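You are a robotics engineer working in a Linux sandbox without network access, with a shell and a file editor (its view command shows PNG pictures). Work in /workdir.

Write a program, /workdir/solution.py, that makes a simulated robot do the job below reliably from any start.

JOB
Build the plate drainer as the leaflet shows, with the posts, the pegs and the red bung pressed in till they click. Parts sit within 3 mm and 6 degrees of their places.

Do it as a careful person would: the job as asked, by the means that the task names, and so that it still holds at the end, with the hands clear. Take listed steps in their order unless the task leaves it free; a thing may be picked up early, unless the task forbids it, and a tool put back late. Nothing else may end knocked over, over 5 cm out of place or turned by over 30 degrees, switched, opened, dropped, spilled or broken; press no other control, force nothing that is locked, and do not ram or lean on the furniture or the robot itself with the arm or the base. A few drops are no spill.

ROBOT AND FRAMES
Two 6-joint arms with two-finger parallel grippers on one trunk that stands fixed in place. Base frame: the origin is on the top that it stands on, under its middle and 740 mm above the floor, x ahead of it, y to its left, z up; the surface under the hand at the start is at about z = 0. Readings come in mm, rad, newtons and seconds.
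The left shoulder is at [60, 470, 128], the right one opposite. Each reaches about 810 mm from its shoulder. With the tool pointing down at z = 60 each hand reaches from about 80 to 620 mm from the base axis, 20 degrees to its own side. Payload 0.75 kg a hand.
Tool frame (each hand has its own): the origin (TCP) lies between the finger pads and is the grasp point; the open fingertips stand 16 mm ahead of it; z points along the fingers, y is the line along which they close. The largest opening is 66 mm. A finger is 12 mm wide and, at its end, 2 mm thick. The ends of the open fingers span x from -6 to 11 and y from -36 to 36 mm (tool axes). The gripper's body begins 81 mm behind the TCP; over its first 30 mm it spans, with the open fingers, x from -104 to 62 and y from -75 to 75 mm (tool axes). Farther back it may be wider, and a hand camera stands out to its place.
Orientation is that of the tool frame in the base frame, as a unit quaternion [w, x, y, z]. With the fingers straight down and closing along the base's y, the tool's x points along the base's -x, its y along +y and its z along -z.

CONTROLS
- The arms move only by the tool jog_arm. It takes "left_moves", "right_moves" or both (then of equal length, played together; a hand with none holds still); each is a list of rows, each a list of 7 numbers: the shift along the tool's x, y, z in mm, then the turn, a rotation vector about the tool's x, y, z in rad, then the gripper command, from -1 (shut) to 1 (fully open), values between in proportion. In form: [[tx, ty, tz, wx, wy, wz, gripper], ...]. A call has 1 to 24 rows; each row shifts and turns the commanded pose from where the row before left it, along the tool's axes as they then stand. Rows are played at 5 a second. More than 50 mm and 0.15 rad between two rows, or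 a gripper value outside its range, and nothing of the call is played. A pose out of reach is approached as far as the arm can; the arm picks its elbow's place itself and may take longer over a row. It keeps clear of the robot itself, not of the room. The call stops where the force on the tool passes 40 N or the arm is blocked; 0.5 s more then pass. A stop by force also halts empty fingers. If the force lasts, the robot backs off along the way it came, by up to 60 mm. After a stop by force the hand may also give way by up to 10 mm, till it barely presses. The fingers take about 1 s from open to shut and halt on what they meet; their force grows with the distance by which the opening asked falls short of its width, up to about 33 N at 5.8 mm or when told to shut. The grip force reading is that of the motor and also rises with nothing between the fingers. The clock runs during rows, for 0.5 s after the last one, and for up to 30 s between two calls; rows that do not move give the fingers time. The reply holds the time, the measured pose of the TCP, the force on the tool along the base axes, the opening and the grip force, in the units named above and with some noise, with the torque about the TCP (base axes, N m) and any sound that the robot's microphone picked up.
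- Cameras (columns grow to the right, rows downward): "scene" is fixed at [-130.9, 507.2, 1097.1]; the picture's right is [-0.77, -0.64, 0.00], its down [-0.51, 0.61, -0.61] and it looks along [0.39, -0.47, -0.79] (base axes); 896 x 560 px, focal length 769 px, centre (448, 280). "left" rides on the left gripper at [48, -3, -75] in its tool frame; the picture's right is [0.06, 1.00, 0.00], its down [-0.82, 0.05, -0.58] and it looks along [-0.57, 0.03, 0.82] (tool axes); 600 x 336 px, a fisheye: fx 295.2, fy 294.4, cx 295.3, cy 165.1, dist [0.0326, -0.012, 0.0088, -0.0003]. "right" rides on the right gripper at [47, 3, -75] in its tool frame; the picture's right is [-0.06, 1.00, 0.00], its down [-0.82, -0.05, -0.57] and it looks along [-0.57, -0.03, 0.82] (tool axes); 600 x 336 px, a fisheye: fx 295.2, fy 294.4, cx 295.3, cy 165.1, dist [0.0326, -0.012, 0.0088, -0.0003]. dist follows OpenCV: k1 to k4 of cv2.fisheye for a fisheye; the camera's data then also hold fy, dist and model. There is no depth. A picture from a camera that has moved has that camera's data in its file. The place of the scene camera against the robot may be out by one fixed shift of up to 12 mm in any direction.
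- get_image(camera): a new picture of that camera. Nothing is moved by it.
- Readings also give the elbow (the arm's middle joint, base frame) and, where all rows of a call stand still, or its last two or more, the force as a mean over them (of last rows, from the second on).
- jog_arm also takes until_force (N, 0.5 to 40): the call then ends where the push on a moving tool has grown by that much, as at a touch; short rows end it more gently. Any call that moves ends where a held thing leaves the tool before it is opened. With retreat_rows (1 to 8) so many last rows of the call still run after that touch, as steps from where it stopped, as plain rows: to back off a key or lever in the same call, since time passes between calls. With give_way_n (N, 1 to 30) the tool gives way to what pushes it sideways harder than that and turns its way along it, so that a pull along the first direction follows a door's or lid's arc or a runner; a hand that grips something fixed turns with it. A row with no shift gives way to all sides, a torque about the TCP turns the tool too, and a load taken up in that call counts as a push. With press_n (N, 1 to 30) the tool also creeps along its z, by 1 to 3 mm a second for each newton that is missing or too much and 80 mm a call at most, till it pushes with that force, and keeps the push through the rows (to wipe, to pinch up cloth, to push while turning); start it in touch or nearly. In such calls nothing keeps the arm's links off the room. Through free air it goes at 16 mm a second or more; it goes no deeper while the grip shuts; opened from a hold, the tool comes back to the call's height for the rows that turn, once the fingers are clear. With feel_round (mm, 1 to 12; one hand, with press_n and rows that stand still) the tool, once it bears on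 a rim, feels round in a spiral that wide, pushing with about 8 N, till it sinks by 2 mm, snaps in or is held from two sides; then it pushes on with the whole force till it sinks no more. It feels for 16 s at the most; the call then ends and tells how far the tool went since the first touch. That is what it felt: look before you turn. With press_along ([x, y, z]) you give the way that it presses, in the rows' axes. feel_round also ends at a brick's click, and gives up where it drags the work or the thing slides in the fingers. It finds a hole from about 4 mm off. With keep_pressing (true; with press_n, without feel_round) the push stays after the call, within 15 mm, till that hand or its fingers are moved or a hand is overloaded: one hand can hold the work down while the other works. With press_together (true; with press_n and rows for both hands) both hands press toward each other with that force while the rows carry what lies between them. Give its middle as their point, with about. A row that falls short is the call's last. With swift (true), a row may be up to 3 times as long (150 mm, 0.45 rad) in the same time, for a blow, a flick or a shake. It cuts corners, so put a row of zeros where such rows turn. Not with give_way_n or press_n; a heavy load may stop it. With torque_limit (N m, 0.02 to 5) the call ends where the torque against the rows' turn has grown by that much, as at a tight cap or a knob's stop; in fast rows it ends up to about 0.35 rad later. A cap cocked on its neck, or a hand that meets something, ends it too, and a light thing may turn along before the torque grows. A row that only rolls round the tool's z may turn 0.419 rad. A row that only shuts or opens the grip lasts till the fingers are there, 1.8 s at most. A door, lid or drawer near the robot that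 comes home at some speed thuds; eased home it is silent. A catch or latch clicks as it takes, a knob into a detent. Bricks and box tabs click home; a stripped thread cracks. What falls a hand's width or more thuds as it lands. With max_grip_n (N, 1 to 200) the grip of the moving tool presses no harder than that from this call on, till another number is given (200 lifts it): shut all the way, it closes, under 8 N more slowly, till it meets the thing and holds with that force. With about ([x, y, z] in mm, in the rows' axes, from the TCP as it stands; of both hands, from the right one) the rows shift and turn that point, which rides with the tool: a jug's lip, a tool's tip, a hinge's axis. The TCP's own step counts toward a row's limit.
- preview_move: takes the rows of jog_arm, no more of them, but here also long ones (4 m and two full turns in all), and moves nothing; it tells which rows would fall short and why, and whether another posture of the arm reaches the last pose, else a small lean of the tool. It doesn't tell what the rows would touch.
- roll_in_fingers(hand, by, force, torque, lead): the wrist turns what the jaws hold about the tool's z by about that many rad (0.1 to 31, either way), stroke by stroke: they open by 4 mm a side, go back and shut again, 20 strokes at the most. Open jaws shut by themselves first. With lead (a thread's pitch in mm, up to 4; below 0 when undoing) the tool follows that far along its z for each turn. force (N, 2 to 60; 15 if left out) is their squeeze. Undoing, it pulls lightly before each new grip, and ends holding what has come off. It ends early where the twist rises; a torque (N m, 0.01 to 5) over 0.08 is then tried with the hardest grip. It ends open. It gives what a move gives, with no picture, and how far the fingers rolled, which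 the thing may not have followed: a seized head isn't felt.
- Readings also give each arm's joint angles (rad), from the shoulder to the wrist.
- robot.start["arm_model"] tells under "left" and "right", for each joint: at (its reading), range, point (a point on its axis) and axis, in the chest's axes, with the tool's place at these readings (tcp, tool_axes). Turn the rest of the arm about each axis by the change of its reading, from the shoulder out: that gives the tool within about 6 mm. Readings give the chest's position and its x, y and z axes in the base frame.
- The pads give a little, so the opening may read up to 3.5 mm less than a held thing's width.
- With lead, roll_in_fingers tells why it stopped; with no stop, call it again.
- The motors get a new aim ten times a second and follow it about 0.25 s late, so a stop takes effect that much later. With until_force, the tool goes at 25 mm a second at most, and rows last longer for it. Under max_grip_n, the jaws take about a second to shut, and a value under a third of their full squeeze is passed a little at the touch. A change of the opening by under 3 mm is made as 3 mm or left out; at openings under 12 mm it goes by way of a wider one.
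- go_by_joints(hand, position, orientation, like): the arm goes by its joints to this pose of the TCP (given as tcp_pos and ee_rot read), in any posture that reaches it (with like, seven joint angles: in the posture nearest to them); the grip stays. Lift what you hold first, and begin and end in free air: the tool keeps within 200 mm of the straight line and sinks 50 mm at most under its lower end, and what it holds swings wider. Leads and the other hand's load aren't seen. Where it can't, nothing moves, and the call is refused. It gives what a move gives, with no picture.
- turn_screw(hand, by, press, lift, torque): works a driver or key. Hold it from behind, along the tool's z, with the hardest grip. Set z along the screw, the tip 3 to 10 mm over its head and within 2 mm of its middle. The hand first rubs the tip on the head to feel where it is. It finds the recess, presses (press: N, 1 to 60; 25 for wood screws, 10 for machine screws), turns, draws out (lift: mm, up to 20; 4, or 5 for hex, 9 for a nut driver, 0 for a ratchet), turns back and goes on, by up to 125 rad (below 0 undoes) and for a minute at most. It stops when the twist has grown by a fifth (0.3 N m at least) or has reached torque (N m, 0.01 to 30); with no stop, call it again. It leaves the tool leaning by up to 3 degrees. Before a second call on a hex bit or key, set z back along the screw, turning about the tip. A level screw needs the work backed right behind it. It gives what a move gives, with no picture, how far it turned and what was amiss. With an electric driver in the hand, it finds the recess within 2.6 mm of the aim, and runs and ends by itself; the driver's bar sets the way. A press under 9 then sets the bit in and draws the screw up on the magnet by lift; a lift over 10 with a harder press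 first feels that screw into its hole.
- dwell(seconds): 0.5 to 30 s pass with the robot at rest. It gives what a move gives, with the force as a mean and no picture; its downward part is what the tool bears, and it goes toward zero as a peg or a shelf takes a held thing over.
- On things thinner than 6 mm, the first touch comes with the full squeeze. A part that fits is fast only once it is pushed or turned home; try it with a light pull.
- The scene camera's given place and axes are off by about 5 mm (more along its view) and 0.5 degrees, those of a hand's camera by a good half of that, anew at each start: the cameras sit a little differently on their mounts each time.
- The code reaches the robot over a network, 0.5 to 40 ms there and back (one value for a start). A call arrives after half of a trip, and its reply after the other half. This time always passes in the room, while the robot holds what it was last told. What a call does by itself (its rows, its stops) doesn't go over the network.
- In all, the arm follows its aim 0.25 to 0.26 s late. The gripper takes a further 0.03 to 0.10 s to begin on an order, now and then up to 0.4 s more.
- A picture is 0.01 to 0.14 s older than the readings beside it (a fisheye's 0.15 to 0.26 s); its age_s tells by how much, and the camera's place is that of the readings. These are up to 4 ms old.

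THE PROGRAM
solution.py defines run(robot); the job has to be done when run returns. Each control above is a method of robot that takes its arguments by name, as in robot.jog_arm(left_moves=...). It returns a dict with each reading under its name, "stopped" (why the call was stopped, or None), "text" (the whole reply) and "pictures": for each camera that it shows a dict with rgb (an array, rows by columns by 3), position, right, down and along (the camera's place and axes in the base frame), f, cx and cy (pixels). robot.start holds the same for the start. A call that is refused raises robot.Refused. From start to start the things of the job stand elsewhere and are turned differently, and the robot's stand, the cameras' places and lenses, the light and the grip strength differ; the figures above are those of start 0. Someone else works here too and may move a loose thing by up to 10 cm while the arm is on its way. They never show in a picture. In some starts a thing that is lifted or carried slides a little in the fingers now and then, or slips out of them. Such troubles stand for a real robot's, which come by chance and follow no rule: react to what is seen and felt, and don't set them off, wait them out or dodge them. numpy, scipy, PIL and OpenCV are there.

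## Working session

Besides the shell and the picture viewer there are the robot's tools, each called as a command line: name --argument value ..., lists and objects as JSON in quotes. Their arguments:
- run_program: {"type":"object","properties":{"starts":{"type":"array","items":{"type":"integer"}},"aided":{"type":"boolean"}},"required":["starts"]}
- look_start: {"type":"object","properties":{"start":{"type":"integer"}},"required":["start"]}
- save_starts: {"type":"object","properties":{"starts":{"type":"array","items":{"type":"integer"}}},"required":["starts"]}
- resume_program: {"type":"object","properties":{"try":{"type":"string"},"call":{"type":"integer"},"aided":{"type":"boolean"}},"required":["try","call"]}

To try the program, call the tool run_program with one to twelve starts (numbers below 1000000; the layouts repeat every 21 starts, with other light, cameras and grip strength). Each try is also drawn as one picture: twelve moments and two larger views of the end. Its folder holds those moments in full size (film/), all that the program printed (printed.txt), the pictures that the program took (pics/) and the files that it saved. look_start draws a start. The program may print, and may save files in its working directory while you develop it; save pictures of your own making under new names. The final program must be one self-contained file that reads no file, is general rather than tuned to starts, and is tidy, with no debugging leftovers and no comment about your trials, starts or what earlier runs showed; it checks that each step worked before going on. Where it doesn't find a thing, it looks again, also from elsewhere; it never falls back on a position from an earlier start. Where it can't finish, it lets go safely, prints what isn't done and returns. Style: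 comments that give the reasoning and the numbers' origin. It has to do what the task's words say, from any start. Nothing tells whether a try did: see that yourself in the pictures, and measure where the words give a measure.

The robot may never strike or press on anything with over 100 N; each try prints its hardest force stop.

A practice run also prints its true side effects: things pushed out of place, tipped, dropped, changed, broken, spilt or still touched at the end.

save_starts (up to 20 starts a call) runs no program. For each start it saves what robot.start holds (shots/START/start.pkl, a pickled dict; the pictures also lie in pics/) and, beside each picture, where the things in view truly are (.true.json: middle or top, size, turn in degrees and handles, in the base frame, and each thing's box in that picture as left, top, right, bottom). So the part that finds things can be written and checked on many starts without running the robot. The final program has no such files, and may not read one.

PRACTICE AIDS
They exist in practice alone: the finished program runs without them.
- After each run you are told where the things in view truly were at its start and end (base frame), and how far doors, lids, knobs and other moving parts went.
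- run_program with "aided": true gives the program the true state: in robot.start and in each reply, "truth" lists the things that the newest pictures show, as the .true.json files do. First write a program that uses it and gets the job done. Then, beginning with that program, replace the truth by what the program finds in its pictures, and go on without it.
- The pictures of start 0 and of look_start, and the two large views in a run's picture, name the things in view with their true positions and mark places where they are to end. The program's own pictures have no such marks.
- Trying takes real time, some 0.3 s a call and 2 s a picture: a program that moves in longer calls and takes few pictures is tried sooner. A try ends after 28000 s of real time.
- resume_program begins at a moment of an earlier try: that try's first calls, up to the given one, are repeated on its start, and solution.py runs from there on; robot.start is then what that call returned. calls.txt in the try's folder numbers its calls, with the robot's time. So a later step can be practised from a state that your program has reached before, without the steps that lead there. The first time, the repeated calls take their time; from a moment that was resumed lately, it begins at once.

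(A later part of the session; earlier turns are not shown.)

```bash
cd /workdir && cat src/30_photo.py src/35_hand.py
```

```text
# ---------------------------------------------------------------------------------------------
# Pictures, and fitting a shape to the edges in one.
# ---------------------------------------------------------------------------------------------

class Fit:
    """A shape's pose in the camera's frame, how firmly the picture holds it, and how well it fits."""

    def __init__(self, place, information=np.zeros((6, 6)), count=0, support=0.0, on_edge=None):
        self.place, self.information = place, information
        self.count, self.support, self.on_edge = count, support, on_edge


class Photo:
    def __init__(self, picture):
        self.focal = np.array([picture["f"], picture.get("fy", picture["f"])], float)
        self.centre = np.array([picture["cx"], picture["cy"]], float)
        self.bend = picture.get("dist")
        self.rgb = cv2.GaussianBlur(np.asarray(picture["rgb"], np.float32), (0, 0), 0.6)
        self.size = np.array(self.rgb.shape[1::-1])
        self.clear = np.zeros(self.rgb.shape[:2], np.uint8)
        self.clear[3:-3, 3:-3] = 1
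        self.maps = {}

    def bent(self, angle):
        """OpenCV's fisheye model: the factor by which the lens stretches an angle off its axis."""
        a, k = np.minimum(angle, 1.4) ** 2, self.bend
        return 1 + a * (k[0] + a * (k[1] + a * (k[2] + a * k[3])))

    def project(self, points):
        if self.bend is None:
            return points[..., :2] / np.maximum(points[..., 2:], 1e-3) * self.focal + self.centre
        off = np.hypot(points[..., 0], points[..., 1]) + 1e-9
        angle = np.arctan2(off, points[..., 2])
        return points[..., :2] * (angle * self.bent(angle) / off)[..., None] * self.focal + self.centre

    def rays(self, pixels):
        flat = (np.asarray(pixels, float) - self.centre) / self.focal
        if self.bend is None:
            return unit(np.concatenate([flat, np.ones_like(flat[..., :1])], -1))
        angle = off = np.linalg.norm(flat, axis=-1, keepdims=True) + 1e-9
        for _ in range(6):
            angle = off / self.bent(angle)
        return np.concatenate([flat * np.sin(angle) / off, np.cos(angle)], -1)

    def cover(self, corners, margin):
        """Rule out the part of the picture behind a convex body."""
        i, j = np.triu_indices(len(corners), 1)
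        share = np.linspace(0, 1, 7)[:, None, None]
        pixels = self.project(corners[i] * share + corners[j] * (1 - share)).reshape(-1, 2)
        hull = cv2.convexHull(pixels.round().astype(np.int32))
        cv2.fillConvexPoly(self.clear, hull, 0)
        cv2.polylines(self.clear, [hull], True, 0, 2 * margin)

    def shows(self, pixels):
        at = np.clip(pixels.round().astype(int), 0, self.size - 1)
        return self.clear[at[..., 1], at[..., 0]] > 0

    def edges(self, shape, place, others=()):
        """The shape's edge points in view: points, pixels, normals in the picture, cues, numbers."""
        eye = inverse(place)[:3, 3]
        point, tangent, side, cue, number = shape.facing(eye)
        seen = moved(place, point)
        pixel = self.project(seen)
        keep = np.flatnonzero(self.shows(pixel))
        keep = keep[~shape.hides(eye, point[keep], -0.2, 3.5)]
        for other, other_place in others:
            back = inverse(other_place)
            keep = keep[~other.hides(back[:3, 3], moved(back, seen[keep]), 1.0, 4.0)]
        point, pixel = point[keep], pixel[keep]
        along = unit(self.project(moved(place, point + 0.1 * tangent[keep])) - pixel)
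        normal = along[:, ::-1] * (1, -1)
        inward = dots(normal, self.project(moved(place, point + 0.1 * side[keep])) - pixel)
        return point, pixel, normal * np.where(inward < 0, -1, 1)[:, None], cue[keep], number[keep]

    def slopes(self, place, point):
        """How each point's pixel moves with a nudge of the shape: points x 2 x 6."""
        pixel = self.project(moved(place, point))
        by_shift = np.stack([self.project(moved(place, point + 0.01 * e)) - pixel for e in (X, Y, Z)], 2) / 0.01
        return np.concatenate([by_shift, np.cross(point[:, None], by_shift)], 2)

    @staticmethod
    def edginess(slope, level, cue):
        """Contrast per pixel, counted only where the colour changes the way the cue expects."""
        size = np.linalg.norm(slope, axis=-1) / (level.mean(-1) + 25)
        change = slope / (level + 25)
        agree = dots(change, CUES[cue]) / (np.linalg.norm(change, axis=-1) + 1e-6)
        return size * np.where(cue == ANY, 1.0, np.clip(agree / 0.2, 0, 1))

    def crossings(self, pixel, normal, cue, reach):
        """Along each normal: where edges cross it (px) and how clear each is (0 to 1)."""
        steps = np.arange(-reach - 1, reach + 1.01, 0.5)
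        line = pixel[:, None] + normal[:, None] * steps[:, None]
        profile = 0
        for aside in (-1.2, 0, 1.2):
            at = (line + aside * (normal[:, ::-1] * (1, -1))[:, None]).astype(np.float32)
            profile = profile + cv2.remap(self.rgb, at, None, cv2.INTER_CUBIC, borderMode=cv2.BORDER_REPLICATE) / 3
        slope = profile[:, 2:] - profile[:, :-2]
        level = cv2.blur(profile, (9, 1))[:, 1:-1]
        clear = self.edginess(slope, level, cue[:, None]) * self.shows(line[:, 1:-1])
        size = np.linalg.norm(slope, axis=2)
        before, here, after = size[:, :-2], size[:, 1:-1], size[:, 2:]
        peak = (here > before) & (here >= after)
        where = steps[2:-2] + 0.25 * peak * (before - after) / np.minimum(before - 2 * here + after, -1e-6)
        clear = clear[:, 1:-1] ** 2
        # The cameras' grain gives contrasts of about 0.02 a pixel; a plain edge gives 0.1 or more.
        return where, peak * clear / (clear + 0.06 ** 2)

    def fit(self, shape, guess, doubt, others=(), reach=6.0, start=None):
        """Pull a shape onto the edges within `reach` px, held by the guess and its covariance."""
        place = guess if start is None else start
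        hold = np.linalg.inv(doubt)
        for span in (reach, max(3.0, reach / 2), 2.5):
            point, pixel, normal, cue, number = self.edges(shape, place, others)
            if len(point) < 6:
                return Fit(guess)
            rows = np.einsum("ni,nij->nj", normal, self.slopes(place, point))
            where, clear = self.crossings(pixel, normal, cue, span)
            astray, step = six_of(inverse(guess) @ place), np.zeros(6)
            for width in np.geomspace(span * 0.6, max(0.7, span / 6), 6):
                miss = where - (rows @ step)[:, None]
                weights = clear * np.exp(-0.5 * (miss / width) ** 2)
                best = np.arange(len(point)), weights.argmax(1)
                # Neighbouring points share their errors, so each counts as good to 1.2 px only.
                weight = weights[best] / max(1.2, width) ** 2
                information = (rows.T * weight) @ rows
                step = np.linalg.solve(information + hold, rows.T @ (weight * where[best]) - hold @ astray)
            place = place @ nudge(step)
        on_edge = np.full(len(shape.samples), np.nan)
        on_edge[number] = weights[best]
        return Fit(place, information, len(point), weights[best].mean(), on_edge)

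    def edge_map(self, cue, blur):
        """For 12 directions: how near each pixel is to an edge that suits the cue."""
        if (cue, blur) not in self.maps:
            small = cv2.resize(self.rgb, None, fx=0.5, fy=0.5, interpolation=cv2.INTER_AREA)
            clear = self.clear[::2, ::2][:small.shape[0], :small.shape[1]]
            level = cv2.blur(small, (3, 3))
            dx, dy = (cv2.Sobel(small, -1, *d, scale=1 / 8) for d in ((1, 0), (0, 1)))
            angles = np.arange(12) * np.pi / 6
            layers = np.array([self.edginess(dx * np.cos(a) + dy * np.sin(a), level, cue) for a in angles])
            layers = layers * (layers > 0.88 * layers.max(0)) * clear
            layers = (layers ** 2 / (layers ** 2 + 0.08 ** 2)).astype(np.float32)
            disc = cv2.getStructuringElement(cv2.MORPH_ELLIPSE, (2 * blur - 1,) * 2)
            for layer in layers:
                layer[:] = cv2.GaussianBlur(cv2.dilate(layer, disc), (0, 0), 0.7 * blur)
                # Clutter has edges everywhere, so only what stands out from the surroundings counts.
                layer -= 0.7 * cv2.blur(layer, (8 * blur + 5,) * 2)
            self.maps[cue, blur] = layers * clear
        return self.maps[cue, blur]

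    def search(self, shape, guess, doubt, others=(), tries=4000):
        """Find a shape whose pose is too unsure for fit(): score random poses, then fit the best."""
        point, pixel, normal, cue, _ = self.edges(shape, guess, others)
        if len(point) < 6:
            return Fit(guess)
        root = np.linalg.cholesky(doubt)
        slopes = self.slopes(guess, point).reshape(-1, 6) @ root
        sizes, ways = np.linalg.eigh(slopes.T @ slopes / len(point))
        sizes = np.sqrt(np.maximum(sizes, 1e-9))    # px of movement for each independent way to err
        if sizes[-1] < 2.5:
            return self.fit(shape, guess, doubt, others)
        random = np.random.default_rng(0)
        some = random.permutation(len(point))[:220]
        point, cue = point[some], cue[some]
        layer = np.round(np.arctan2(normal[some, 1], normal[some, 0]) * 6 / np.pi).astype(int) % 12

        def scores(draws, blur):
            steps = draws @ ways.T @ root.T
            turned = Rotation.from_rotvec(steps[:, 3:]).as_matrix() @ point.T
            seen = moved(guess, turned.transpose(0, 2, 1) + steps[:, None, :3]).astype(np.float32)
            at = np.clip((self.project(seen) / 2 + 0.25).astype(int), 0, self.size // 2 - 1)
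            total = sum(self.edge_map(c, blur)[layer[cue == c], at[:, cue == c, 1], at[:, cue == c, 0]].sum(1)
                        for c in np.unique(cue))
            return total / len(point) - 0.002 * (draws ** 2).sum(1)

        def leaders(draws, blur, count):
            draws = draws[np.argsort(-scores(draws, blur))]
            chosen = []
            while len(draws) and len(chosen) < count:
                chosen.append(draws[0])
                draws = draws[np.linalg.norm((draws - draws[0]) * sizes, axis=1) > 2.5 * blur]
            return np.array(chosen)

        best = leaders(1.2 * random.normal(size=(tries, 6)), 3, 25)
        for blur, scatter, count in ((3, 4.0, 15), (2, 2.5, 8), (1, 1.5, 5), (1, 0.8, 3)):
            draws = np.repeat(best, 1200 // len(best), 0)
            draws += random.normal(size=draws.shape) * np.minimum(scatter / sizes, 0.6)
            best = leaders(np.vstack([best, draws]), blur, count)
        fits = [self.fit(shape, guess, doubt, others, 5.0, guess @ nudge(root @ ways @ b)) for b in best]
        return max(fits, key=lambda f: f.support * f.count ** 0.5)


# ---------------------------------------------------------------------------------------------
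# The gripper, in the tool's frame. A finger's points are given from the plane of its pad.
# ---------------------------------------------------------------------------------------------

OPEN = 66.0
PAD_X, TIP_Z = 3.5, 16.0        # the middle of the fingertips' ends
# Two convex bodies that together cover a finger as its camera sees it: blade and knuckle.
FINGER_BODIES = [
    np.array([(8.5, 0, 16), (-1, 0, 16), (8.8, 2.5, 16), (21, 32, -47), (-28, 7.5, -57), (-22, 45, -57), (15, 8, -57)]),
    np.array([(x, y, z) for y in (6, 26) for x, z in ((29, -52), (26, -46), (18, -46), (24, -62), (10, -70))])]


def finger_outline(gap):
    """The three edges of each fingertip that stand out dark against the room."""
    s, to_camera = Shape(), np.array([0.5, 0, -0.9])
    for side in (1, -1):
        mirror, pad = np.array([1, side, 1]), side * gap / 2 * Y
        for a, b, inward in (((8.8, 3.1, 14.9), (14.9, 18, -16.9), -Z), ((7.8, -0.1, 15.9), (-0.7, -0.1, 15.9), Y),
                             ((-0.7, -0.1, 15.9), (-20.7, 5.5, -36.9), Y)):
            s.add(*s.between(a * mirror + pad, b * mirror + pad, 1.5), to_camera, -to_camera - inward * mirror, 0, DARK)
    return s


@cache
def hand_balls(gap):
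    """Balls (x, y, z, radius) that fill the gripper, for keeping it off things."""
    balls = []
    for z in (14.5, 12, 9, 5, 0, -7, -16, -27, -40, -54):
        back = TIP_Z - z
        inner, outer = 0.1 * max(back - 10, 0), 2.5 + 0.42 * back
        radius, half = (outer - inner) / 2, 4.5 + 0.34 * back
        for x in np.linspace(radius - half, half - radius, max(2, int(half / radius) + 1)):
            balls += [(x + PAD_X - 0.03 * back, side * (gap / 2 + inner + radius), z, radius) for side in (1, -1)]
    balls += [(x, y, -94, 15) for x in (-12, 12) for y in range(-60, 61, 15)]           # the fingers' slide
    balls += [(0, 0, z, 34) for z in (-115, -145, -175, -200)]                           # motor and wrist
    balls += [(50, 0, -80, 15), (34, 0, -95, 15)]                                        # camera
    balls += [(-50, 0, -140, 22), (-82, 0, -116, 28), (-90, 0, -140, 30)]                # bracket
    return np.array(balls)
```

```bash
cd /workdir && cat src/40_parts.py
```

```text
# ---------------------------------------------------------------------------------------------
# The kit. Dimensions were measured on close-up pictures. Each part's origin is the middle of
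# its foot. The base's x runs from the drain to the caddy, its y toward the pegs.
# ---------------------------------------------------------------------------------------------

FLOOR = 6.0                                                     # the base's inner floor
HOOP_XS = [-96.0 + 26 * i for i in range(6)]
LEG, HOOP_TOP = 45.0, 93.0                                      # half the span; the top bar's axis
PEG_SOCKETS = [(70.0, 48.0), (108.0, 48.0)]
CORNERS = [(-134.0, 84.0), (-134.0, -84.0), (134.0, 84.0), (134.0, -84.0)]
DRAIN = (-128.0, 0.0)
FENCE = (90.0, -32.0)


def base_shape():
    s = Shape()
    s.frame(150, 100, 19.7, Z, 1, BLUISH, step=7)
    s.frame(147.1, 97.1, 19.7, Z, -1, BRIGHT, step=7)
    s.frame(150, 100, 0, -Z, 1, BLUISH, step=9)
    s.solid_walls(150, 100, 3, 20)
    s.solid_box((-150, -100, 0), (150, 100, FLOOR))
    s.frame(32.8, 39.8, 21.7, Z, 1, BRIGHT, FENCE)
    s.frame(30.1, 37.1, 21.7, Z, -1, BRIGHT, FENCE)
    s.solid_walls(33, 40, 3, 22, FENCE)
    for x in HOOP_XS[:5]:
        for side in (1, -1):
            s.line((x + 13 + side * 1.15, -55, 11), (x + 13 + side * 1.15, 55, 11), Z, side * X, BRIGHT, 12)
    # Sockets: place, height, outer radius, bore's radius. Each bore has a chamfer 1.1 mm deep.
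    sockets = ([(x, y, 32, 7.4, 2.8) for x in HOOP_XS for y in (LEG, -LEG)] + [(*DRAIN, 16, 11.5, 7.1)]
               + [(*p, 26, 8.4, 4.1) for p in PEG_SOCKETS] + [(*p, 28, 10.5, 6.0) for p in CORNERS])
    for x, y, top, outer, bore in sockets:
        s.ring((x, y, top), outer, (0, 1), (1, 0), BRIGHT)
        s.ring((x, y, top - 1.1), bore, (-1, 1), (-1, 0), BRIGHT, 12)
        s.outline((x, y, FLOOR + 1), (x, y, top - 2), outer, ANY, 6)
        s.solid_bar((x, y, 0), (x, y, top - 1.6), outer)
    return s


def stand_shape():
    """The wooden stand that the hoops and the divider come in; its origin is under the hoops."""
    s = Shape()
    s.box(106.2, 56.2, 0, 32, ANY, (-14.7, 0), 7)
    for side in (1, -1):
        s.box(2.6, 26.9, 32, 52, ANY, (-105 + side * 5.3, 0))
    return s


def block_shape():
    """The wooden block that the posts and the pegs come in."""
    s = Shape()
    s.box(65, 38, 0, 23, ANY)
    return s


def hoop_shape():
    s, bend = Shape(), np.linspace(0, np.pi / 2, 5)
    half = np.vstack([(0, LEG + 0.2, 0), (0, LEG - 17.8, HOOP_TOP - 18) + 18 * np.c_[0 * bend, np.cos(bend), np.sin(bend)]])
    wire = np.vstack([half, half[::-1] * (1, -1, 1)])
    for a, b in zip(wire, wire[1:]):
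        s.outline(a, b, 2.25, PALE)
        s.solid_bar(a, b, 2.5)
    for side in (1, -1):
        s.ring((0, side * (LEG + 0.2), 0), 2.1, (0, -1), (1, 0), PALE, 8)
    return s


def divider_shape():
    s, half = Shape(), np.array([(0, 25.3, 0), (0, 25.3, 82.5), (0, 13.1, 97.9)])
    rim = np.vstack([half, half[::-1] * (1, -1, 1), half[:1]])
    for a, b in zip(rim, rim[1:]):
        for side in (1, -1):
            s.line(a + side * 1.9 * X, b + side * 1.9 * X, side * X, np.cross(b - a, X), YELLOWISH, 3)
    for y, z in ((25.3, 82.5), (21.2, 87.6), (17.2, 92.8), (13.1, 97.9)):
        s.solid_box((-1.9, -y, 0), (1.9, y, z))
    return s


def caddy_shape():
    s = Shape()
    s.frame(28.8, 35.8, 84.7, Z, 1, GREENISH, step=3)
    s.frame(26.2, 33.2, 84.7, Z, -1, BRIGHT, step=3)
    s.frame(28.8, 35.8, 0, -Z, 1, GREENISH, step=4)
    s.upright_edges(28.8, 35.8, 1, 84, GREENISH)
    s.solid_walls(28.8, 35.8, 2.6, 84.7)
    s.solid_box((-28.8, -35.8, 0), (28.8, 35.8, 3))
    return s


def post_shape():
    s = Shape()
    s.drum(5.9, 0, 18, ANY, (1, 0), 3)          # spigot
    s.drum(7.95, 18, 88, ANY)
    s.drum(3.9, 88, 110, ANY, (0, 1), 3)        # pin
    return s


def peg_shape():
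    s = Shape()
    s.drum(4, 0, 18, TEALISH, (1, 0), 3)        # spigot
    s.drum(6.05, 18, 112, TEALISH, (1, 0))
    s.drum(8.4, 112, 122.5, TEALISH, (1, 1), 3)
    s.ring(126 * Z, 5, (0, 1), (1, 1), TEALISH, 12)
    s.solid_bar(122 * Z, 126 * Z, 5)
    return s


def bung_shape():
    s = Shape()
    s.drum(6.9, 0, 6.8, REDDISH, (1, 0), 2)     # plug
    s.drum(11, 6.8, 10, REDDISH, (1, 1), 1.5)   # flange
    s.drum(6.5, 10, 23.6, REDDISH, (0, 0), 2)   # knob
    s.ring(24.7 * Z, 5.3, (0, 1), (1, 1), REDDISH, 20)
    return s


def rail_shape(half, cue):
    s, neck = Shape(), half - 7.8
    for side in (1, -1):
        eye = side * half * X
        for z, way in ((9.7, 1), (0, -1)):
            s.line((-neck, side * 6.15, z), (neck, side * 6.15, z), way * Z, side * Y, cue)
            s.ring(eye + z * Z, 9.85, (0, way), (1, 0), cue, 24, lambda out: out[:, 0] * side > -0.7)
        s.ring(eye + 9.7 * Z, 5.85, (0, 1), (-1, 1), cue)
        s.ring(eye + 8.3 * Z, 4.3, (-1, 1), (-1, 0), cue)
        s.outline(eye + Z, eye + 9 * Z, 9.85, cue, 3)
        s.solid_bar(eye, eye + 9.7 * Z, 9.85)
    s.solid_box((-neck, -6.15, 0), (neck, 6.15, 9.7))
    return s


def leaflet_shape():
    """A board 433 by 300 mm that leans back by 27 degrees; its origin is under its lower edge."""
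    s, up = Shape(), np.array([138.0, 0, 267])
    face = np.cross(up, Y)
    for a, b, out in ((-216 * Y, 216 * Y, -up), (up - 216 * Y, up + 216 * Y, up), (216 * Y, up + 216 * Y, Y),
                      (-216 * Y, up - 216 * Y, -Y)):
        s.line(a, b, face, unit(out) - 5 * unit(face), BRIGHT, 9)
    for share in np.linspace(0, 1, 15)[1:]:
        s.solid_box((up[0] * share - 5, -216, 0), (150, 216, up[2] * share))
    return s


def room_shape():
    """The table's far right corner, and the walls that stand 10 mm beyond its edges."""
    s = Shape()
    s.line((-560, 0, 0), (-10, 0, 0), Z, -5 * Z - Y, YELLOWISH, 9)
    s.line((0, 10, 0), (0, 900, 0), Z, -5 * Z + X, YELLOWISH, 9)
    s.solid_box((10, -200, 0), (200, 2000, 2000))
    s.solid_box((-2000, -200, 0), (200, -10, 2000))
    return s


def trunk_shape():
    """The camera's mast and the feet of both arms, in the base frame."""
    s = Shape()
    s.solid_bar(0 * Z, 75 * Z, 58)
    s.solid_bar(0 * Z, 900 * Z, 32)
    for side in (1, -1):
        foot = np.array([60, side * 470, 0])
        s.solid_bar(foot, foot + 20 * Z, 112)
        s.solid_bar(foot, foot + 85 * Z, 75)
    return s


class Grasp:
    """A way to hold a part: `point` lies between the pads, `depth` mm from their ends."""

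    def __init__(self, point, depth, width, yaw=0.0, pitch=0.0, roll=0.0, cost=0.0, spare=12.0):
        self.tool = pose(point, pointing(yaw, pitch, roll)) @ shift(-PAD_X, 0, depth - TIP_Z)
        self.width, self.cost = width, cost + (abs(pitch) + abs(roll)) / 30
        # Room for an error of some millimetres, but the fingers stay slim between neighbours.
        self.opening = min(width + spare, OPEN)


class Kind:
    """A sort of thing.

    turns: how many ways round it looks the same. tips: the points that must meet its seat.
    grasps: holds good enough to fit it. offers: more holds, good only for bringing it nearer.
    presses: where the shut fingers bear on it, if it has to click. berth: extra room to give it.
    """

    def __init__(self, name, shape, turns=1, tips=((0, 0, 0),), grasps=(), offers=(), presses=(), berth=0.0):
        self.name, self.shape, self.tips, self.berth = name, shape, np.array(tips, float), berth
        self.turns = [spin(Z, 2 * np.pi * i / turns) for i in range(turns)]
        self.grasps, self.offers, self.presses = list(grasps), list(offers), list(presses)


def tip_down(height, pitch, width):
    """A hold on an upright axis with the fingertips' lowest corner at a given height."""
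    return Grasp((height + 4.75 * np.sin(pitch * DEG)) * Z, 0, width, pitch=pitch, spare=10)


def rail_kind(name, half, cue):
    grasps = [Grasp((x * half, 0, 5), 3.2 - abs(pitch) / 16, 12.3, pitch=pitch, cost=abs(x) * 4)
              for x in (0, -0.25, 0.25, -0.5, 0.5) for pitch in (0, 12, 24, 36, -15, -30)]
    # Leaning sideways, the fingers pinch it across its corners: for a rail by a wall or far off.
    offers = [Grasp((x * half, 0, 5.2), 1.5 - abs(pitch) / 12, 13.5, 0, pitch, roll, abs(x) * 2, 6)
              for x in (0, -0.6, 0.6) for pitch in (0, 20, -20) for roll in (14, -14, 26, -26)]
    return Kind(name, rail_shape(half, cue), 2, [(half, 0, 0), (-half, 0, 0)], grasps, offers)


BASE = Kind("base", base_shape())
STAND = Kind("stand", stand_shape())
BLOCK = Kind("block", block_shape())
LEAFLET = Kind("leaflet", leaflet_shape(), berth=6)
ROOM = Kind("room", room_shape(), berth=6)
TRUNK = Kind("trunk", trunk_shape(), berth=6)
BUNG = Kind("bung", bung_shape(), 24, grasps=[tip_down(12, pitch, 13) for pitch in (0, 12, 24)],
            offers=[tip_down(12, pitch, 13) for pitch in (36, 48)],
            presses=[tip_down(10.5, pitch, 13) for pitch in (0, 12, 24)])
PEG = Kind("peg", peg_shape(), 24,
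           grasps=[Grasp(z * Z, 12, 12, pitch=pitch) for z, pitch in ((80, 0), (76, 12), (66, 22), (90, 42))]
           + [Grasp(117 * Z, 7, 16.8, pitch=pitch, cost=1.5) for pitch in (0, 15, 30)],
           presses=[tip_down(126, pitch, 0) for pitch in (0, 10)])
POST = Kind("post", post_shape(), 24,
            grasps=[Grasp(z * Z, 12, 16, pitch=pitch) for z, pitch in ((70, 0), (70, 12), (70, 24), (70, 36), (52, 44))],
            presses=[tip_down(88.5, pitch, 7.8) for pitch in (0, 12, 24, 36)])
# A round wire may be taken from the side as well, which lengthens the arm's reach and shows a leg.
HOOP = Kind("hoop", hoop_shape(), 2, [(0, LEG, 0), (0, -LEG, 0)],
            [Grasp((0, y, HOOP_TOP), 9, 5, 90, pitch, side * roll) for y, pitch in ((-18, -4), (-10, -12))
             for roll in (15, 27, 38, 48, 56) for side in (1, -1)],
            [Grasp((0, side * LEG, 58), 10, 5, 90, -side * pitch) for pitch in (55, 70, 85) for side in (1, -1)])
DIVIDER = Kind("divider", divider_shape(), 2, [(0, 25, 0), (0, -25, 0)],
               [Grasp((0, y, 90), 4, 3.8, 90, pitch) for y, pitch in ((-6, 0), (-3, -10), (0, -20), (-6, 15))],
               [Grasp((0, side * 14, 48), 6, 3.8, 90, -side * pitch) for pitch in (55, 70, 85) for side in (1, -1)]
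               + [Grasp(48 * Z, 10, 50.6, 0, pitch) for pitch in (60, 75)])
CADDY = Kind("caddy", caddy_shape(), 2, [(29, 36, 0), (-29, -36, 0), (29, -36, 0), (-29, 36, 0)],
             [Grasp((0, -12, 72), 8, 58, 90, pitch) for pitch in (0, -12, 15, -25, 30)]
             + [Grasp((side * 27.5, -16, 77), 8, 2.6, 90, pitch, cost=0.8) for side in (1, -1) for pitch in (0, -12, 15, 30)]
             + [Grasp((-8, side * 34.5, 77), 8, 2.6, 0, pitch, cost=0.9) for side in (1, -1) for pitch in (0, -12, 15, 30)])
LONG_RAIL = rail_kind("long rail", 134, BLUISH)
SHORT_RAIL = rail_kind("short rail", 84, DARK)

# How the parts come, nearest to the base first.
PACKED = {STAND: [(HOOP, shift(75 - 30 * i, 0, 4)) for i in range(6)] + [(DIVIDER, shift(-105, 0, 32))],
          BLOCK: [(PEG, shift(x, 20, 5)) for x in (0, 45)]
                 + [(POST, shift(x, y, 5)) for x, y in ((-45, 20), (-45, -20), (0, -20), (45, -20))]}
```

```bash
cd /workdir && cat src/55_arm.py
```

```text
# ---------------------------------------------------------------------------------------------
# An arm: its kinematics, the errors of these, and moves that allow for the joints' friction.
# ---------------------------------------------------------------------------------------------

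class Trouble(Exception):
    """A step did not work out; the caller may try it another way."""


class Chain:
    """The arm as robot.start describes it: six revolute joints."""

    JOINTS = [0, 1, 3, 4, 5, 6]     # the third entry of the readings is no joint

    def __init__(self, start, side):
        model, chest = start["arm_model"][side], pose(start["chest position"])
        self.home, self.limits = np.array(model["at"])[self.JOINTS], np.array(model["range"])[self.JOINTS]
        self.axes = unit(np.array(model["axis"])[self.JOINTS])
        self.points = moved(chest, np.array(model["point"])[self.JOINTS])
        self.tool = chest @ pose(model["tcp"], Rotation.from_matrix(np.transpose(model["tool_axes"])).as_matrix())

    def forward(self, angles):
        """The tool's pose, and each joint's axis and a point on it."""
        turned, shifted, axes, points = np.eye(3), np.zeros(3), np.zeros((6, 3)), np.zeros((6, 3))
        for i in range(6):
            axes[i], points[i] = turned @ self.axes[i], turned @ self.points[i] + shifted
            turned = turned @ rotation(self.axes[i] * (angles[i] - self.home[i]))
            shifted = points[i] - turned @ self.points[i]
        return pose(shifted, turned) @ self.tool, axes, points

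    def slopes(self, angles):
        """The tool's pose and its Jacobian (base axes)."""
        tool, axes, points = self.forward(angles)
        return tool, np.vstack([np.cross(axes, tool[:3, 3] - points).T, axes.T])


def pose_error(goal, now):
    return np.r_[goal[:3, 3] - now[:3, 3], cv2.Rodrigues(goal[:3, :3] @ now[:3, :3].T)[0].ravel()]


def blend(a, b, share):
    error = pose_error(b, a) * share
    return pose(a[:3, 3] + error[:3], rotation(error[3:]) @ a[:3, :3])


class HandPhoto(Photo):
    def __init__(self, picture, arm):
        super().__init__(picture)
        self.arm, self.angles = arm, arm.angles.copy()

    @property
    def camera(self):
        return self.arm.true_pose(self.angles) @ self.arm.mount


class Arm:
    # What the readings don't know, as standard deviations: where the arm's foot stands, the
    # joints' zeros, the gripper's seat on the wrist, and the sag of shoulder, elbow and wrist.
    ERRORS = np.r_[[5] * 3, [0.6 * DEG] * 3, np.array([3, 3, 3, 4, 4, 4]) * DEG, [0.7] * 3, [0.4 * DEG] * 3,
                   [0.5 * DEG] * 3]
    # How far a joint's command must lead it before it moves (rad), from small reversing steps.
    SLACK = np.array([2.5, 11.5, 6.0, 2.5, 3.0, 4.5]) * 1e-3
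    # With a straighter elbow, friction alone reads as 40 N and stops the move.
    STRAIGHTEST = 0.5
    # Torque (N mm) for each rad that a joint lags, from pressing on the table.
    STIFFNESS = np.array([260, 260, 260, 40, 40, 40]) * 1e3

    def __init__(self, robot, side):
        self.robot, self.side, self.chain = robot, side, Chain(robot.start, side)
        self.errors = np.zeros(len(self.ERRORS))
        self.opening, self.sounds, self.grasp, self.last_photo = OPEN, "", None, None
        self.slack, self.way = self.SLACK.copy(), np.zeros(6)
        self.read(robot.start)
        self.restart_command()
        self.given_mount = self.mount = inverse(self.chain.tool) @ camera_pose(robot.start["pictures"][side])

    def refined(self, angles, measured, rounding):
        """Joint angles that square rounded ones with the tool's measured pose."""
        tool, slopes = self.chain.slopes(angles)
        weighed = slopes.T / np.array([0.12] * 3 + [1e-3] * 3) ** 2
        return angles + np.linalg.solve(weighed @ slopes + np.eye(6) / rounding ** 2, weighed @ pose_error(measured, tool))

    def read(self, reply):
        w, x, y, z = reply[self.side + "_ee_rot"]
        measured = pose(reply[self.side + "_tcp_pos"], Rotation.from_quat([x, y, z, w]).as_matrix())
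        self.angles = self.refined(np.array(reply[self.side + "_joint angles"])[Chain.JOINTS], measured, 6e-4)
        self.gap = reply[self.side + "_finger_gap"]
        self.push = reply.get(self.side + "_mean force", reply[self.side + "_contact_force"])[2]

    def restart_command(self):
        self.command, self.lead = self.angles.copy(), np.zeros(6)
        self.way[:] = 0

    def true_frames(self, angles, errors):
        """As Chain.forward, with the errors allowed for."""
        tool, axes, points = self.chain.forward(angles)
        # Sag grows with how far the hand stands out from a joint, here in units of 400 mm.
        out = tool[:3, 3] - 100 * tool[:3, 2] - points
        levers = (out[:, 0] * axes[:, 1] - out[:, 1] * axes[:, 0]) / 400
        bent = angles + errors[6:12]
        bent[[1, 2, 4]] += errors[18:] * levers[[1, 2, 4]]
        tool, axes, points = self.chain.forward(bent)
        foot = shift(*self.chain.points[0]) @ nudge(errors[:6]) @ shift(*-self.chain.points[0])
        return foot @ tool @ nudge(errors[12:18]), axes @ foot[:3, :3].T, moved(foot, points)

    def true_pose(self, angles):
        return self.true_frames(angles, self.errors)[0]

    def error_slopes(self, angles):
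        """How each error nudges the tool, in the tool's frame."""
        back, steps = inverse(self.true_pose(angles)), self.errors + 1e-4 * np.eye(len(self.errors))
        return np.transpose([six_of(back @ self.true_frames(angles, errors)[0]) for errors in steps]) / 1e-4

    @property
    def place(self):
        return self.true_pose(self.angles)

    def balls(self, angles, in_hand):
        """Balls that fill the arm's links, followed by those given in the tool's frame."""
        tool, axes, points = self.true_frames(angles, self.errors)
        shoulder, elbow, wrist = points[[1, 2, 4]]
        # The upper arm is an L, 300 mm up and 60 mm ahead, with the elbow's motor in its corner.
        corner = shoulder + rotation(-axes[1] * np.arctan(60 / 300)) @ (elbow - shoulder) * 0.98
        links = np.vstack([np.linspace([*shoulder, 30], [*corner, 50], 7)[3:], np.linspace([*elbow, 46], [*wrist, 32], 8)])
        return np.vstack([links, moved_balls(tool, in_hand)])

    def posture(self, goal):
        """Joint angles for a tool pose, elbow up and wrist unflipped, by the nominal geometry."""
        shoulder, elbow, wrist = self.chain.points[[1, 2, 4]]
        upper, fore = np.linalg.norm(elbow - shoulder), np.linalg.norm(wrist - elbow)
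        out = goal[:3, 3] - goal[:3, 2] * np.linalg.norm(self.chain.tool[:3, 3] - wrist) - shoulder
        far = np.linalg.norm(out)
        if not 150 < far < upper + fore - 2:
            return None

        def arm_angles(v):
            d = np.linalg.norm(v)
            rise = np.arcsin(v[2] / d) + np.arccos((upper ** 2 + d ** 2 - fore ** 2) / (2 * upper * d))
            bend = np.arccos((d ** 2 - upper ** 2 - fore ** 2) / (2 * upper * fore))
            return np.array([np.arctan2(v[1], v[0]) * self.chain.axes[0, 2], -rise, bend])

        angles = self.chain.home.copy()
        angles[:3] += arm_angles(out) - arm_angles(wrist - shoulder)
        angles[3:5] = 0, self.chain.home[4]
        _, axes, points = self.chain.forward(angles)
        forearm = unit(points[4] - points[2])
        under = np.cross(axes[4], forearm)
        level = self.chain.home[4] - np.arccos(unit(wrist - elbow) @ self.chain.tool[:3, 2])
        angles[3] = np.arctan2(np.cross(under, goal[:3, 2]) @ axes[3], under @ goal[:3, 2])
        angles[4] = level + np.arccos(np.clip(forearm @ goal[:3, 2], -1, 1))
        tool, axes, _ = self.chain.forward(angles)
        angles[5] = wrap(angles[5] + np.arctan2(np.cross(tool[:3, 0], goal[:3, 0]) @ axes[5], tool[:3, 0] @ goal[:3, 0]))
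        return angles

    def solve(self, goal, seed=None):
        """Joint readings at which the tool truly stands at a pose, or None if it is out of reach."""
        angles = self.posture(goal) if seed is None else seed.copy()
        if angles is None:
            return None
        for _ in range(12):
            error = pose_error(goal, self.true_pose(angles))
            if abs(error[:3]).max() < 0.03 and abs(error[3:]).max() < 2e-4:
                return angles
            step = np.linalg.lstsq(self.chain.slopes(angles + self.errors[6:12])[1], error, rcond=None)[0]
            angles += step / max(1, abs(step).max() / 0.4)
        return None

    def ease(self, angles):
        """How far (rad) a posture is from the joints' ends, a straight elbow and a straight wrist."""
        if angles is None:
            return -1.0
        ends = np.minimum(angles - self.chain.limits[:, 0], self.chain.limits[:, 1] - angles).min()
        return min(ends - 0.1, angles[2] - self.STRAIGHTEST, angles[4] - 0.25)

    def play(self, commands, **options):
        """Send joint commands as rows of jog_arm, one row each."""
        grip = float(np.clip(2 * self.opening / OPEN - 1, -1, 1))
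        for first in range(0, len(commands), 24):
            rows, here = [], self.chain.forward(self.command)[0]
            for command in commands[first:first + 24]:
                there = self.chain.forward(command)[0]
                rows.append([*six_of(inverse(here) @ there).tolist(), grip])
                here, self.command = there, command.copy()
            reply = self.robot.jog_arm(**{self.side + "_moves": rows}, **options)
            self.read(reply)
            self.sounds += reply["text"]
            if reply["stopped"]:
                self.restart_command()
                raise Trouble(f"the {self.side} arm {reply['stopped']}")

    def rows_between(self, first, last, speed):
        """Even steps of the joints that jog_arm accepts: 50 mm and 0.15 rad a row, five a second."""
        count = 1
        while True:
            steps = np.linspace(first, last, count + 1)
            poses = [self.chain.forward(step)[0] for step in steps]
            moves = np.array([pose_error(b, a) for a, b in zip(poses, poses[1:])])
            excess = max(np.linalg.norm(moves[:, :3], axis=1).max() / min(48, speed / 5 + 15),
                         np.linalg.norm(moves[:, 3:], axis=1).max() / 0.145, abs(steps[1] - first).max() / 0.2)
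            if excess <= 1:
                return list(steps[1:])
            count = max(count + 1, int(count * excess))

    def follow(self, path, speed=200.0):
        """Run through joint postures. Each command leads by the slack in the way its joint goes."""
        before, way_before, commands = self.angles.copy(), self.way.copy(), []
        here, command, way = self.angles.copy(), self.command.copy(), np.zeros(6)
        for posture in path:
            going = abs(posture - here) > 6e-4
            way[going], here[going] = np.sign(posture - here)[going], posture[going]
            goal = np.where(going, posture + self.lead + way * self.slack, command)
            rows = self.rows_between(command, goal, speed)
            # The motors lag by a good row, so a long run rests for one lest it cut the next corner.
            commands += rows + [goal] * (len(rows) > 1)
            command = goal
        self.play(commands + [command] * (len(rows) == 1))
        self.learn_friction(before, way_before, way)

    def learn_friction(self, before, way_before, way):
        """Update the middle of each joint's dead band from where the joint came to rest."""
        lag, went = self.command - self.angles, self.angles - before
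        surprise = lag - self.lead - way * self.slack
        slid = (way != 0) & (abs(went) > 1.5e-3)
        # A short step back measures the width of the band; a long one mostly the change in sag.
        back = slid & (way == -way_before) & (abs(went).max() < 0.08)
        self.slack[back] = np.clip(self.slack + 0.15 * way * surprise, 0.6 * self.SLACK, 1.5 * self.SLACK)[back]
        stuck = (way != 0) & ~slid
        self.lead[slid] = (lag - way * self.slack)[slid]
        self.lead[stuck] += (way * np.maximum(way * surprise, 0))[stuck]
        self.way[slid] = way[slid]

    def line(self, goals, speed=200.0, start=None):
        """The postures along straight lines through tool poses, a row's time apart."""
        angles = self.angles if start is None else start
        here, path = self.true_pose(angles), []
        for goal in goals:
            error = pose_error(goal, here)
            count = int(np.ceil(max(np.linalg.norm(error[:3]) / (speed / 5), np.linalg.norm(error[3:]) / 0.12, 0.1)))
            for i in range(count):
                angles = self.solve(blend(here, goal, (i + 1) / count), angles)
                if self.ease(angles) < -0.09:
                    raise Trouble(f"a way is out of the {self.side} arm's reach")
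                path.append(angles)
            here = goal
        return path

    def go(self, *goals, speed=200.0):
        self.follow(self.line(goals, speed), speed)

    def settle(self, goal, within, points=((0, 0, 0),), tries=6):
        """Creep up on a pose till the given points of the tool's frame are near their places."""
        for attempt in range(tries + 1):
            miss = moved(self.place, points) - moved(goal, points)
            worst = np.linalg.norm(miss * (1, 1, 0.5), axis=1).max()
            if worst < within or attempt == tries:
                return worst
            self.go(goal)

    def bear_down(self, reference, more):
        """Push down harder by so many newtons, with the tool kept over a reference pose.

        Merely aiming deeper would swing the tool forward, since the wrist follows its command
        while shoulder and elbow lag. So each joint is led by the torque that it has to add.
        """
        slopes, astray = self.chain.slopes(self.angles)[1], pose_error(reference, self.place) * (1, 1, 0, 1, 1, 1)
        command = self.command + 0.5 * np.linalg.solve(slopes, astray) - more * slopes[2] / self.STIFFNESS
        self.play(self.rows_between(self.command, command, 40) + [command] * 2)

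    def open_to(self, opening, **options):
        self.opening = opening
        self.play([self.command] * 2, **options)

    def photograph(self):
        picture = self.robot.get_image(camera=self.side)["pictures"][self.side]
        # A resting arm creeps toward its command, so the picture's own pose is the newest reading.
        self.angles = self.refined(self.angles, camera_pose(picture) @ inverse(self.given_mount), 3e-3)
        photo = HandPhoto(picture, self)
        for body in FINGER_BODIES:
            for side in (1, -1):
                photo.cover(moved(inverse(self.mount), (body + self.gap / 2 * Y) * (1, side, 1)), 3)
        self.last_photo = photo
        return photo

    def imagine(self, angles):
        """A stand-in for the picture that another posture would give: same lens, same fingers."""
        photo = copy.copy(self.last_photo)
        photo.angles = angles
        return photo

    def find_fingers(self, picture):
        """The camera sits some millimetres off its given place: measure that on the fingertips."""
        fit = Photo(picture).search(finger_outline(self.gap), inverse(self.mount), spread(2.5, 0.4), tries=1500)
        if fit.support > 0.6:
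            self.mount = inverse(fit.place)
        return fit.support > 0.6


def camera_pose(picture):
    axes = np.transpose([picture["right"], picture["down"], picture["along"]])
    return pose(picture["position"], Rotation.from_matrix(axes).as_matrix())
```

```bash
cd /workdir && cat src/60_chart.py src/70_space.py src/75_bench.py
```

```text
# ---------------------------------------------------------------------------------------------
# The chart: one Kalman filter for the errors of both arms and the places of all things.
# ---------------------------------------------------------------------------------------------

def flat(mm, degrees):
    """The covariance of a pose that stays on the table."""
    return spread((mm, mm, 0), (0, 0, degrees))


class Thing:
    """Its seat is its pose in the frame of what holds it: a hand, another thing or the table."""

    def __init__(self, kind, seat, holder=None):
        self.kind, self.seat, self.holder = kind, seat, holder

    @property
    def place(self):
        return self.seat if self.holder is None else self.holder.place @ self.seat

    @property
    def root(self):
        return self.holder.root if isinstance(self.holder, Thing) else self


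class Chart:
    # What the model of an arm leaves unexplained in one picture, taken at the wrist.
    ARM_NOISE = carry(shift(z=-100)) @ spread(0.3, 0.08) @ carry(shift(z=-100)).T

    def __init__(self, arms):
        self.slots, self.covariance = {}, np.zeros((0, 0))
        for arm in arms:
            self.enter(arm, np.diag(arm.ERRORS ** 2))

    def enter(self, key, covariance):
        """Start, or start again, the estimate for an arm or a thing."""
        if key not in self.slots:
            self.slots[key] = np.arange(len(covariance)) + len(self.covariance)
            self.covariance = np.pad(self.covariance, (0, len(covariance)))
        self.covariance[self.slots[key], :] = self.covariance[:, self.slots[key]] = 0
        self.loosen(key, covariance)

    def loosen(self, key, covariance):
        self.covariance[np.ix_(self.slots[key], self.slots[key])] += covariance

    def expect(self, photo, thing):
        """A thing's pose in the camera's frame, its slopes by the state, and the arms' own noise."""
        view = inverse(photo.camera) @ thing.place
        slopes, noise = np.zeros((6, len(self.covariance))), np.zeros((6, 6))
        link, within = thing, np.eye(4)
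        while isinstance(link, Thing):
            slopes[:, self.slots[link]] = carry(inverse(within))
            link, within = link.holder, link.seat @ within
        # A hand's camera sees what that hand holds whatever the arm's errors are.
        if link is not photo.arm:
            hands = [(photo.arm, photo.angles, -carry(inverse(photo.arm.mount @ view)))]
            hands += [(link, link.angles, carry(inverse(within)))] if link else []
            for arm, angles, lever in hands:
                slopes[:, self.slots[arm]] = lever @ arm.error_slopes(angles)
                noise += lever @ self.ARM_NOISE @ lever.T
        return view, slopes, noise + spread(0.02, 0.01)

    def guess(self, photo, thing):
        """Where a thing should show in a picture, and the covariance of that."""
        view, slopes, noise = self.expect(photo, thing)
        return view, slopes @ self.covariance @ slopes.T + noise

    def apply(self, step):
        for key, slot in self.slots.items():
            if isinstance(key, Thing):
                key.seat = key.seat @ nudge(step[slot])
            else:
                key.errors = key.errors + step[slot]

    def absorb(self, photo, thing, fit):
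        """Update the chart by a fit. Returns False, changing nothing, if the two can't be squared."""
        # However many edge points there are, the shapes themselves are good to about 0.1 mm only.
        error = np.linalg.inv(fit.information + np.linalg.inv(spread(300, 200))) + spread(0.1, 0.03)
        before = {key: dict(vars(key)) for key in self.slots}
        step = np.zeros(len(self.covariance))
        for _ in range(3):
            view, slopes, noise = self.expect(photo, thing)
            news = six_of(inverse(view) @ fit.place) + slopes @ step
            trust = np.linalg.inv(slopes @ self.covariance @ slopes.T + noise + error)
            gain = self.covariance @ slopes.T @ trust
            change = gain @ news - step
            self.apply(change)
            step += change
            if abs(slopes @ change)[:3].max() < 1.5:
                break
        if news @ trust @ news > 60:
            for key, values in before.items():
                vars(key).update(values)
            return False
        self.covariance = self.covariance - gain @ slopes @ self.covariance
        self.covariance = (self.covariance + self.covariance.T) / 2
        return True


# ---------------------------------------------------------------------------------------------
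# Planning: postures and ways that keep an arm clear of everything known.
# ---------------------------------------------------------------------------------------------

FAR, NEAR = 16.0, 2.5       # clearances: for quick moves (the tool sags by up to 10 mm), for slow ones
STANDOFF = 60.0             # the hand comes straight at a part, and leaves it, over this distance


def strain(angles):
    """How unhandy a posture is: a stretched arm and a straight or twisted wrist place badly."""
    return (2 * max(0.9 - angles[2], 0) + 2 * max(0.8 - angles[4], 0) + 0.4 * abs(angles[3])
            + max(abs(angles[5]) - 2.3, 0) + 2 * max(angles[2] - 2.4, 0))


def effort(a, b):
    return float(np.linalg.norm((a - b) * (1, 1, 1, 0.4, 0.5, 0.3)))


def load(opening, part=None, seat=None):
    """Balls, in the tool's frame, for the hand and what it holds."""
    balls = hand_balls(round(opening))
    return balls if part is None else np.vstack([balls, moved_balls(part.seat if seat is None else seat, part.kind.shape.balls)])


class Space:
    """A snapshot of what one arm has to keep clear of."""

    def __init__(self, arm, things, other_arm):
        self.arm, self.other_arm = arm, other_arm
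        self.solids = [(thing.kind, inverse(thing.place)) for thing in things]
        bounds = np.array([thing.kind.shape.bounds for thing in things])
        self.middles = np.array([moved(thing.place, b.mean(0)) for thing, b in zip(things, bounds)])
        self.halves = np.array([abs(thing.place[:3, :3]) @ (b[1] - b[0]) / 2 for thing, b in zip(things, bounds)])

    @staticmethod
    def between(a, b):
        return (np.linalg.norm(a[:, None, :3] - b[:, :3], axis=2) - a[:, 3:] - b[:, 3]).min()

    def gap(self, balls, enough):
        outside = np.maximum(abs(balls[:, None, :3] - self.middles) - self.halves, 0)
        rough = (np.linalg.norm(outside, axis=2) - balls[:, 3:]).min(0)
        # Fingertips may graze the table when they take something off it.
        least = min(enough, (balls[:, 2] - balls[:, 3]).min() + NEAR + 1)
        for (kind, back), distance in zip(self.solids, rough):
            if distance < least + kind.berth:
                least = kind.shape.gap(moved_balls(back, balls), least + kind.berth) - kind.berth
        return least

    def clearance(self, angles, in_hand, enough=60.0):
        balls = self.arm.balls(angles, in_hand)
        links, hand = balls[:-len(in_hand)], balls[-len(in_hand):]
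        # Links are drawn generously, so the hand may come right up to those of its own arm.
        own = self.between(links[:-3], hand) + 20
        return min(self.gap(balls, enough), own, self.between(balls, self.other_arm) - 6)

    def stretch(self, first, last, in_hand, seed=None):
        """The postures at both ends of a straight move, and its clearance; None if it won't do."""
        count, path, least = int(np.linalg.norm(last[:3, 3] - first[:3, 3]) / 15) + 2, [seed], FAR
        for share in np.linspace(0, 1, count):
            path.append(self.arm.solve(blend(first, last, share), path[-1]))
            if self.arm.ease(path[-1]) < 0:
                return None
            least = min(least, self.clearance(path[-1], in_hand, least))
            if least < NEAR:
                return None
        return path[1], path[-1], least

    def passable(self, a, b, in_hand, want):
        """Whether the joints may run straight from a to b; tight ends must widen out on the way."""
        def room(angles):
            # Small things on the table aren't charted, so the hand stays over them between its ends.
            hand = moved_balls(self.arm.true_pose(angles), in_hand)
            return min(self.clearance(angles, in_hand), (hand[:, 2] - hand[:, 3]).min() - 25)

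        ends = [room(angles) - 1.5 for angles in (a, b)]
        probes = np.array([self.arm.balls(angles, in_hand)[:, :3] for angles in np.linspace(a, b, 5)])
        length = 4 * np.linalg.norm(np.diff(probes, axis=0), axis=2).max() + 1e-6
        gone = 0.0
        while gone < length:
            need = min(want - 1.5, ends[0] + 0.1 * gone, ends[1] + 0.1 * (length - gone))
            spare = room(a + (b - a) * gone / length) - need
            if spare < 0:
                return False
            gone += max(spare, 8)
        return True

    def route(self, goal, in_hand, want):
        """The cheapest way to a posture over a few higher or drawn-in ones, or None."""
        start, arm = self.arm.angles, self.arm
        if self.passable(start, goal, in_hand, want):
            return [goal]
        anchors = [start, goal, (start + goal) / 2]
        vias = [arm.solve(shift(z=rise) @ arm.true_pose(q), q) for q in anchors for rise in (50, 110, 170)]
        vias += [q - np.array([0, lean, 0, 0, 0, 0]) for q in anchors for lean in (0.15, 0.35)]
        random = np.random.default_rng(0)
        for _ in range(3):
            nodes = [start, goal] + [q for q in vias if arm.ease(q) > 0 and self.clearance(q, in_hand, want) >= want]
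            queue, reached = [(0.0, 0.0, [0])], set()
            while queue:
                _, cost, path = heapq.heappop(queue)
                leg = [nodes[i] for i in path[-2:]]
                if path[-1] in reached or (len(leg) == 2 and not self.passable(*leg, in_hand, want)):
                    continue
                if path[-1] == 1:
                    return [nodes[i] for i in path[1:]]
                reached.add(path[-1])
                for i in set(range(len(nodes))) - reached:
                    further = cost + effort(nodes[path[-1]], nodes[i]) + 0.05
                    heapq.heappush(queue, (further + effort(nodes[i], goal), further, path + [i]))
            vias += [start + (goal - start) * random.uniform(-0.2, 1.2, 6) + random.normal((0, -0.2, 0, 0, 0, 0), 0.25)
                     for _ in range(20)]
        return None

    def visits(self, frame, kind, grasp, seat, rise, count=5):
        """Ways to have a hand at a part that stands at `frame`: (cost, turn), the best first.

        The open hand must be able to come and go along its fingers, and the shut one to carry the
        part, which has the pose `seat` in the hand, straight up or down over `rise`.
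        """
        postures = [(self.arm.posture(frame @ turn @ inverse(seat)), turn) for turn in kind.turns]
        postures = sorted((p for p in postures if self.arm.ease(p[0]) > -0.25), key=lambda p: strain(p[0]))
        found, shut = [], load(grasp.width)
        for rough, turn in postures:
            tool = frame @ turn @ inverse(seat)
            coming = self.stretch(tool, tool @ shift(z=-STANDOFF), load(grasp.opening), rough)
            lifting = coming and self.stretch(tool, shift(z=rise) @ tool, shut, coming[0])
            if lifting:
                found.append((strain(coming[0]) + 4 / min(coming[2], lifting[2]), turn))
                if len(found) == count:
                    break
        return sorted(found, key=lambda visit: visit[0])


# ---------------------------------------------------------------------------------------------
# The bench: both arms, the things found so far, and looking at them.
# ---------------------------------------------------------------------------------------------

class Bench:
    # The line of sight, in the camera's frame, through the middle of the band above the fingers.
    SIGHT = unit((0, -0.3, 1))

    def __init__(self, robot):
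        self.left, self.right = self.arms = Arm(robot, "left"), Arm(robot, "right")
        self.chart, self.things = Chart(self.arms), [Thing(TRUNK, np.eye(4))]

    def add(self, kind, seat, doubt, holder=None):
        thing = Thing(kind, seat, holder)
        self.things.append(thing)
        self.chart.enter(thing, doubt)
        return thing

    def all(self, kind):
        return [thing for thing in self.things if thing.kind is kind]

    def contents(self, holder):
        return [thing for thing in self.things if thing.holder is holder]

    def other(self, arm):
        return self.right if arm is self.left else self.left

    def load(self, arm):
        return load(max(arm.gap, arm.opening), *self.contents(arm))

    def space(self, arm, *skip):
        other = self.other(arm)
        things = [thing for thing in self.things if thing not in skip and thing.holder is not arm]
        return Space(arm, things, other.balls(other.angles, load(other.gap)))

    def travel(self, arm, goal):
        """Go to a posture, round whatever is in the way."""
        for want, speed in ((FAR, 200), (FAR / 2, 60)) if arm.ease(goal) > -0.09 else ():
            route = self.space(arm).route(goal, self.load(arm), want)
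            if route:
                return arm.follow(route, speed)
        raise Trouble(f"the {arm.side} arm finds no free way")

    def park(self, arm):
        """Rest an arm high on its own side, out of the other's way."""
        side = 1 if arm is self.left else -1
        goal = arm.solve(pose((290, side * 370, 270), pointing(-side * 25)))
        if effort(arm.angles, goal) > 0.1:
            self.travel(arm, goal)

    def viewpoints(self, arm, target, distance, pitches=(-10, 10, 28, 45), rolls=(0,), berth=0.0):
        """Postures from which a point is in plain view, the nearest first."""
        space, in_hand, options = self.space(arm), self.load(arm), []
        for yaw, pitch, roll in product(range(-180, 180, 20), pitches, rolls):
            axes = pointing(yaw, pitch, roll)
            tool = pose(target - axes @ moved(arm.mount, self.SIGHT * distance), axes)
            rough = arm.posture(tool)
            if arm.ease(rough) > 0:
                options.append((effort(arm.angles, rough) + strain(rough) + abs(pitch - 10) / 100, tool, rough))
        for _, tool, rough in sorted(options, key=lambda option: option[0]):
            angles = arm.solve(tool, rough)
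            if arm.ease(angles) > 0 and space.clearance(angles, in_hand, FAR + 4) > FAR + 3:
                if space.between(arm.balls(angles, in_hand), space.other_arm) > berth:
                    yield angles

    def whole(self, thing):
        """A thing's shape and the things that this stands for: packed parts count with their holder."""
        shape, members = thing.kind.shape, self.contents(thing) if thing.kind in PACKED else []
        for member in members:
            shape = shape.plus(member.kind.shape, member.seat)
        return shape, [thing] + members

    def in_front(self, photo, members):
        """Everything else that may hide edges in a picture, the other arm included."""
        back, other, body = inverse(photo.camera), self.other(photo.arm), Shape()
        balls = other.balls(other.angles, load(other.gap))
        body.bars = np.c_[balls[:, :3] - balls[:, 3:] * Z, balls[:, :3] + balls[:, 3:] * Z, balls[:, 3] + 1]
        return [(body, back)] + [(thing.kind.shape, back @ thing.place) for thing in self.things if thing not in members]

    def measure(self, photo, thing):
        shape, members = self.whole(thing)
        return photo.search(shape, *self.chart.guess(photo, thing), self.in_front(photo, members))

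    def see(self, photo, thing, least=0.5):
        """Correct the chart by a thing's edges in a picture. Returns whether it showed as expected."""
        fit = self.measure(photo, thing)
        return fit.count >= 20 and fit.support >= least and self.chart.absorb(photo, thing, fit)
```

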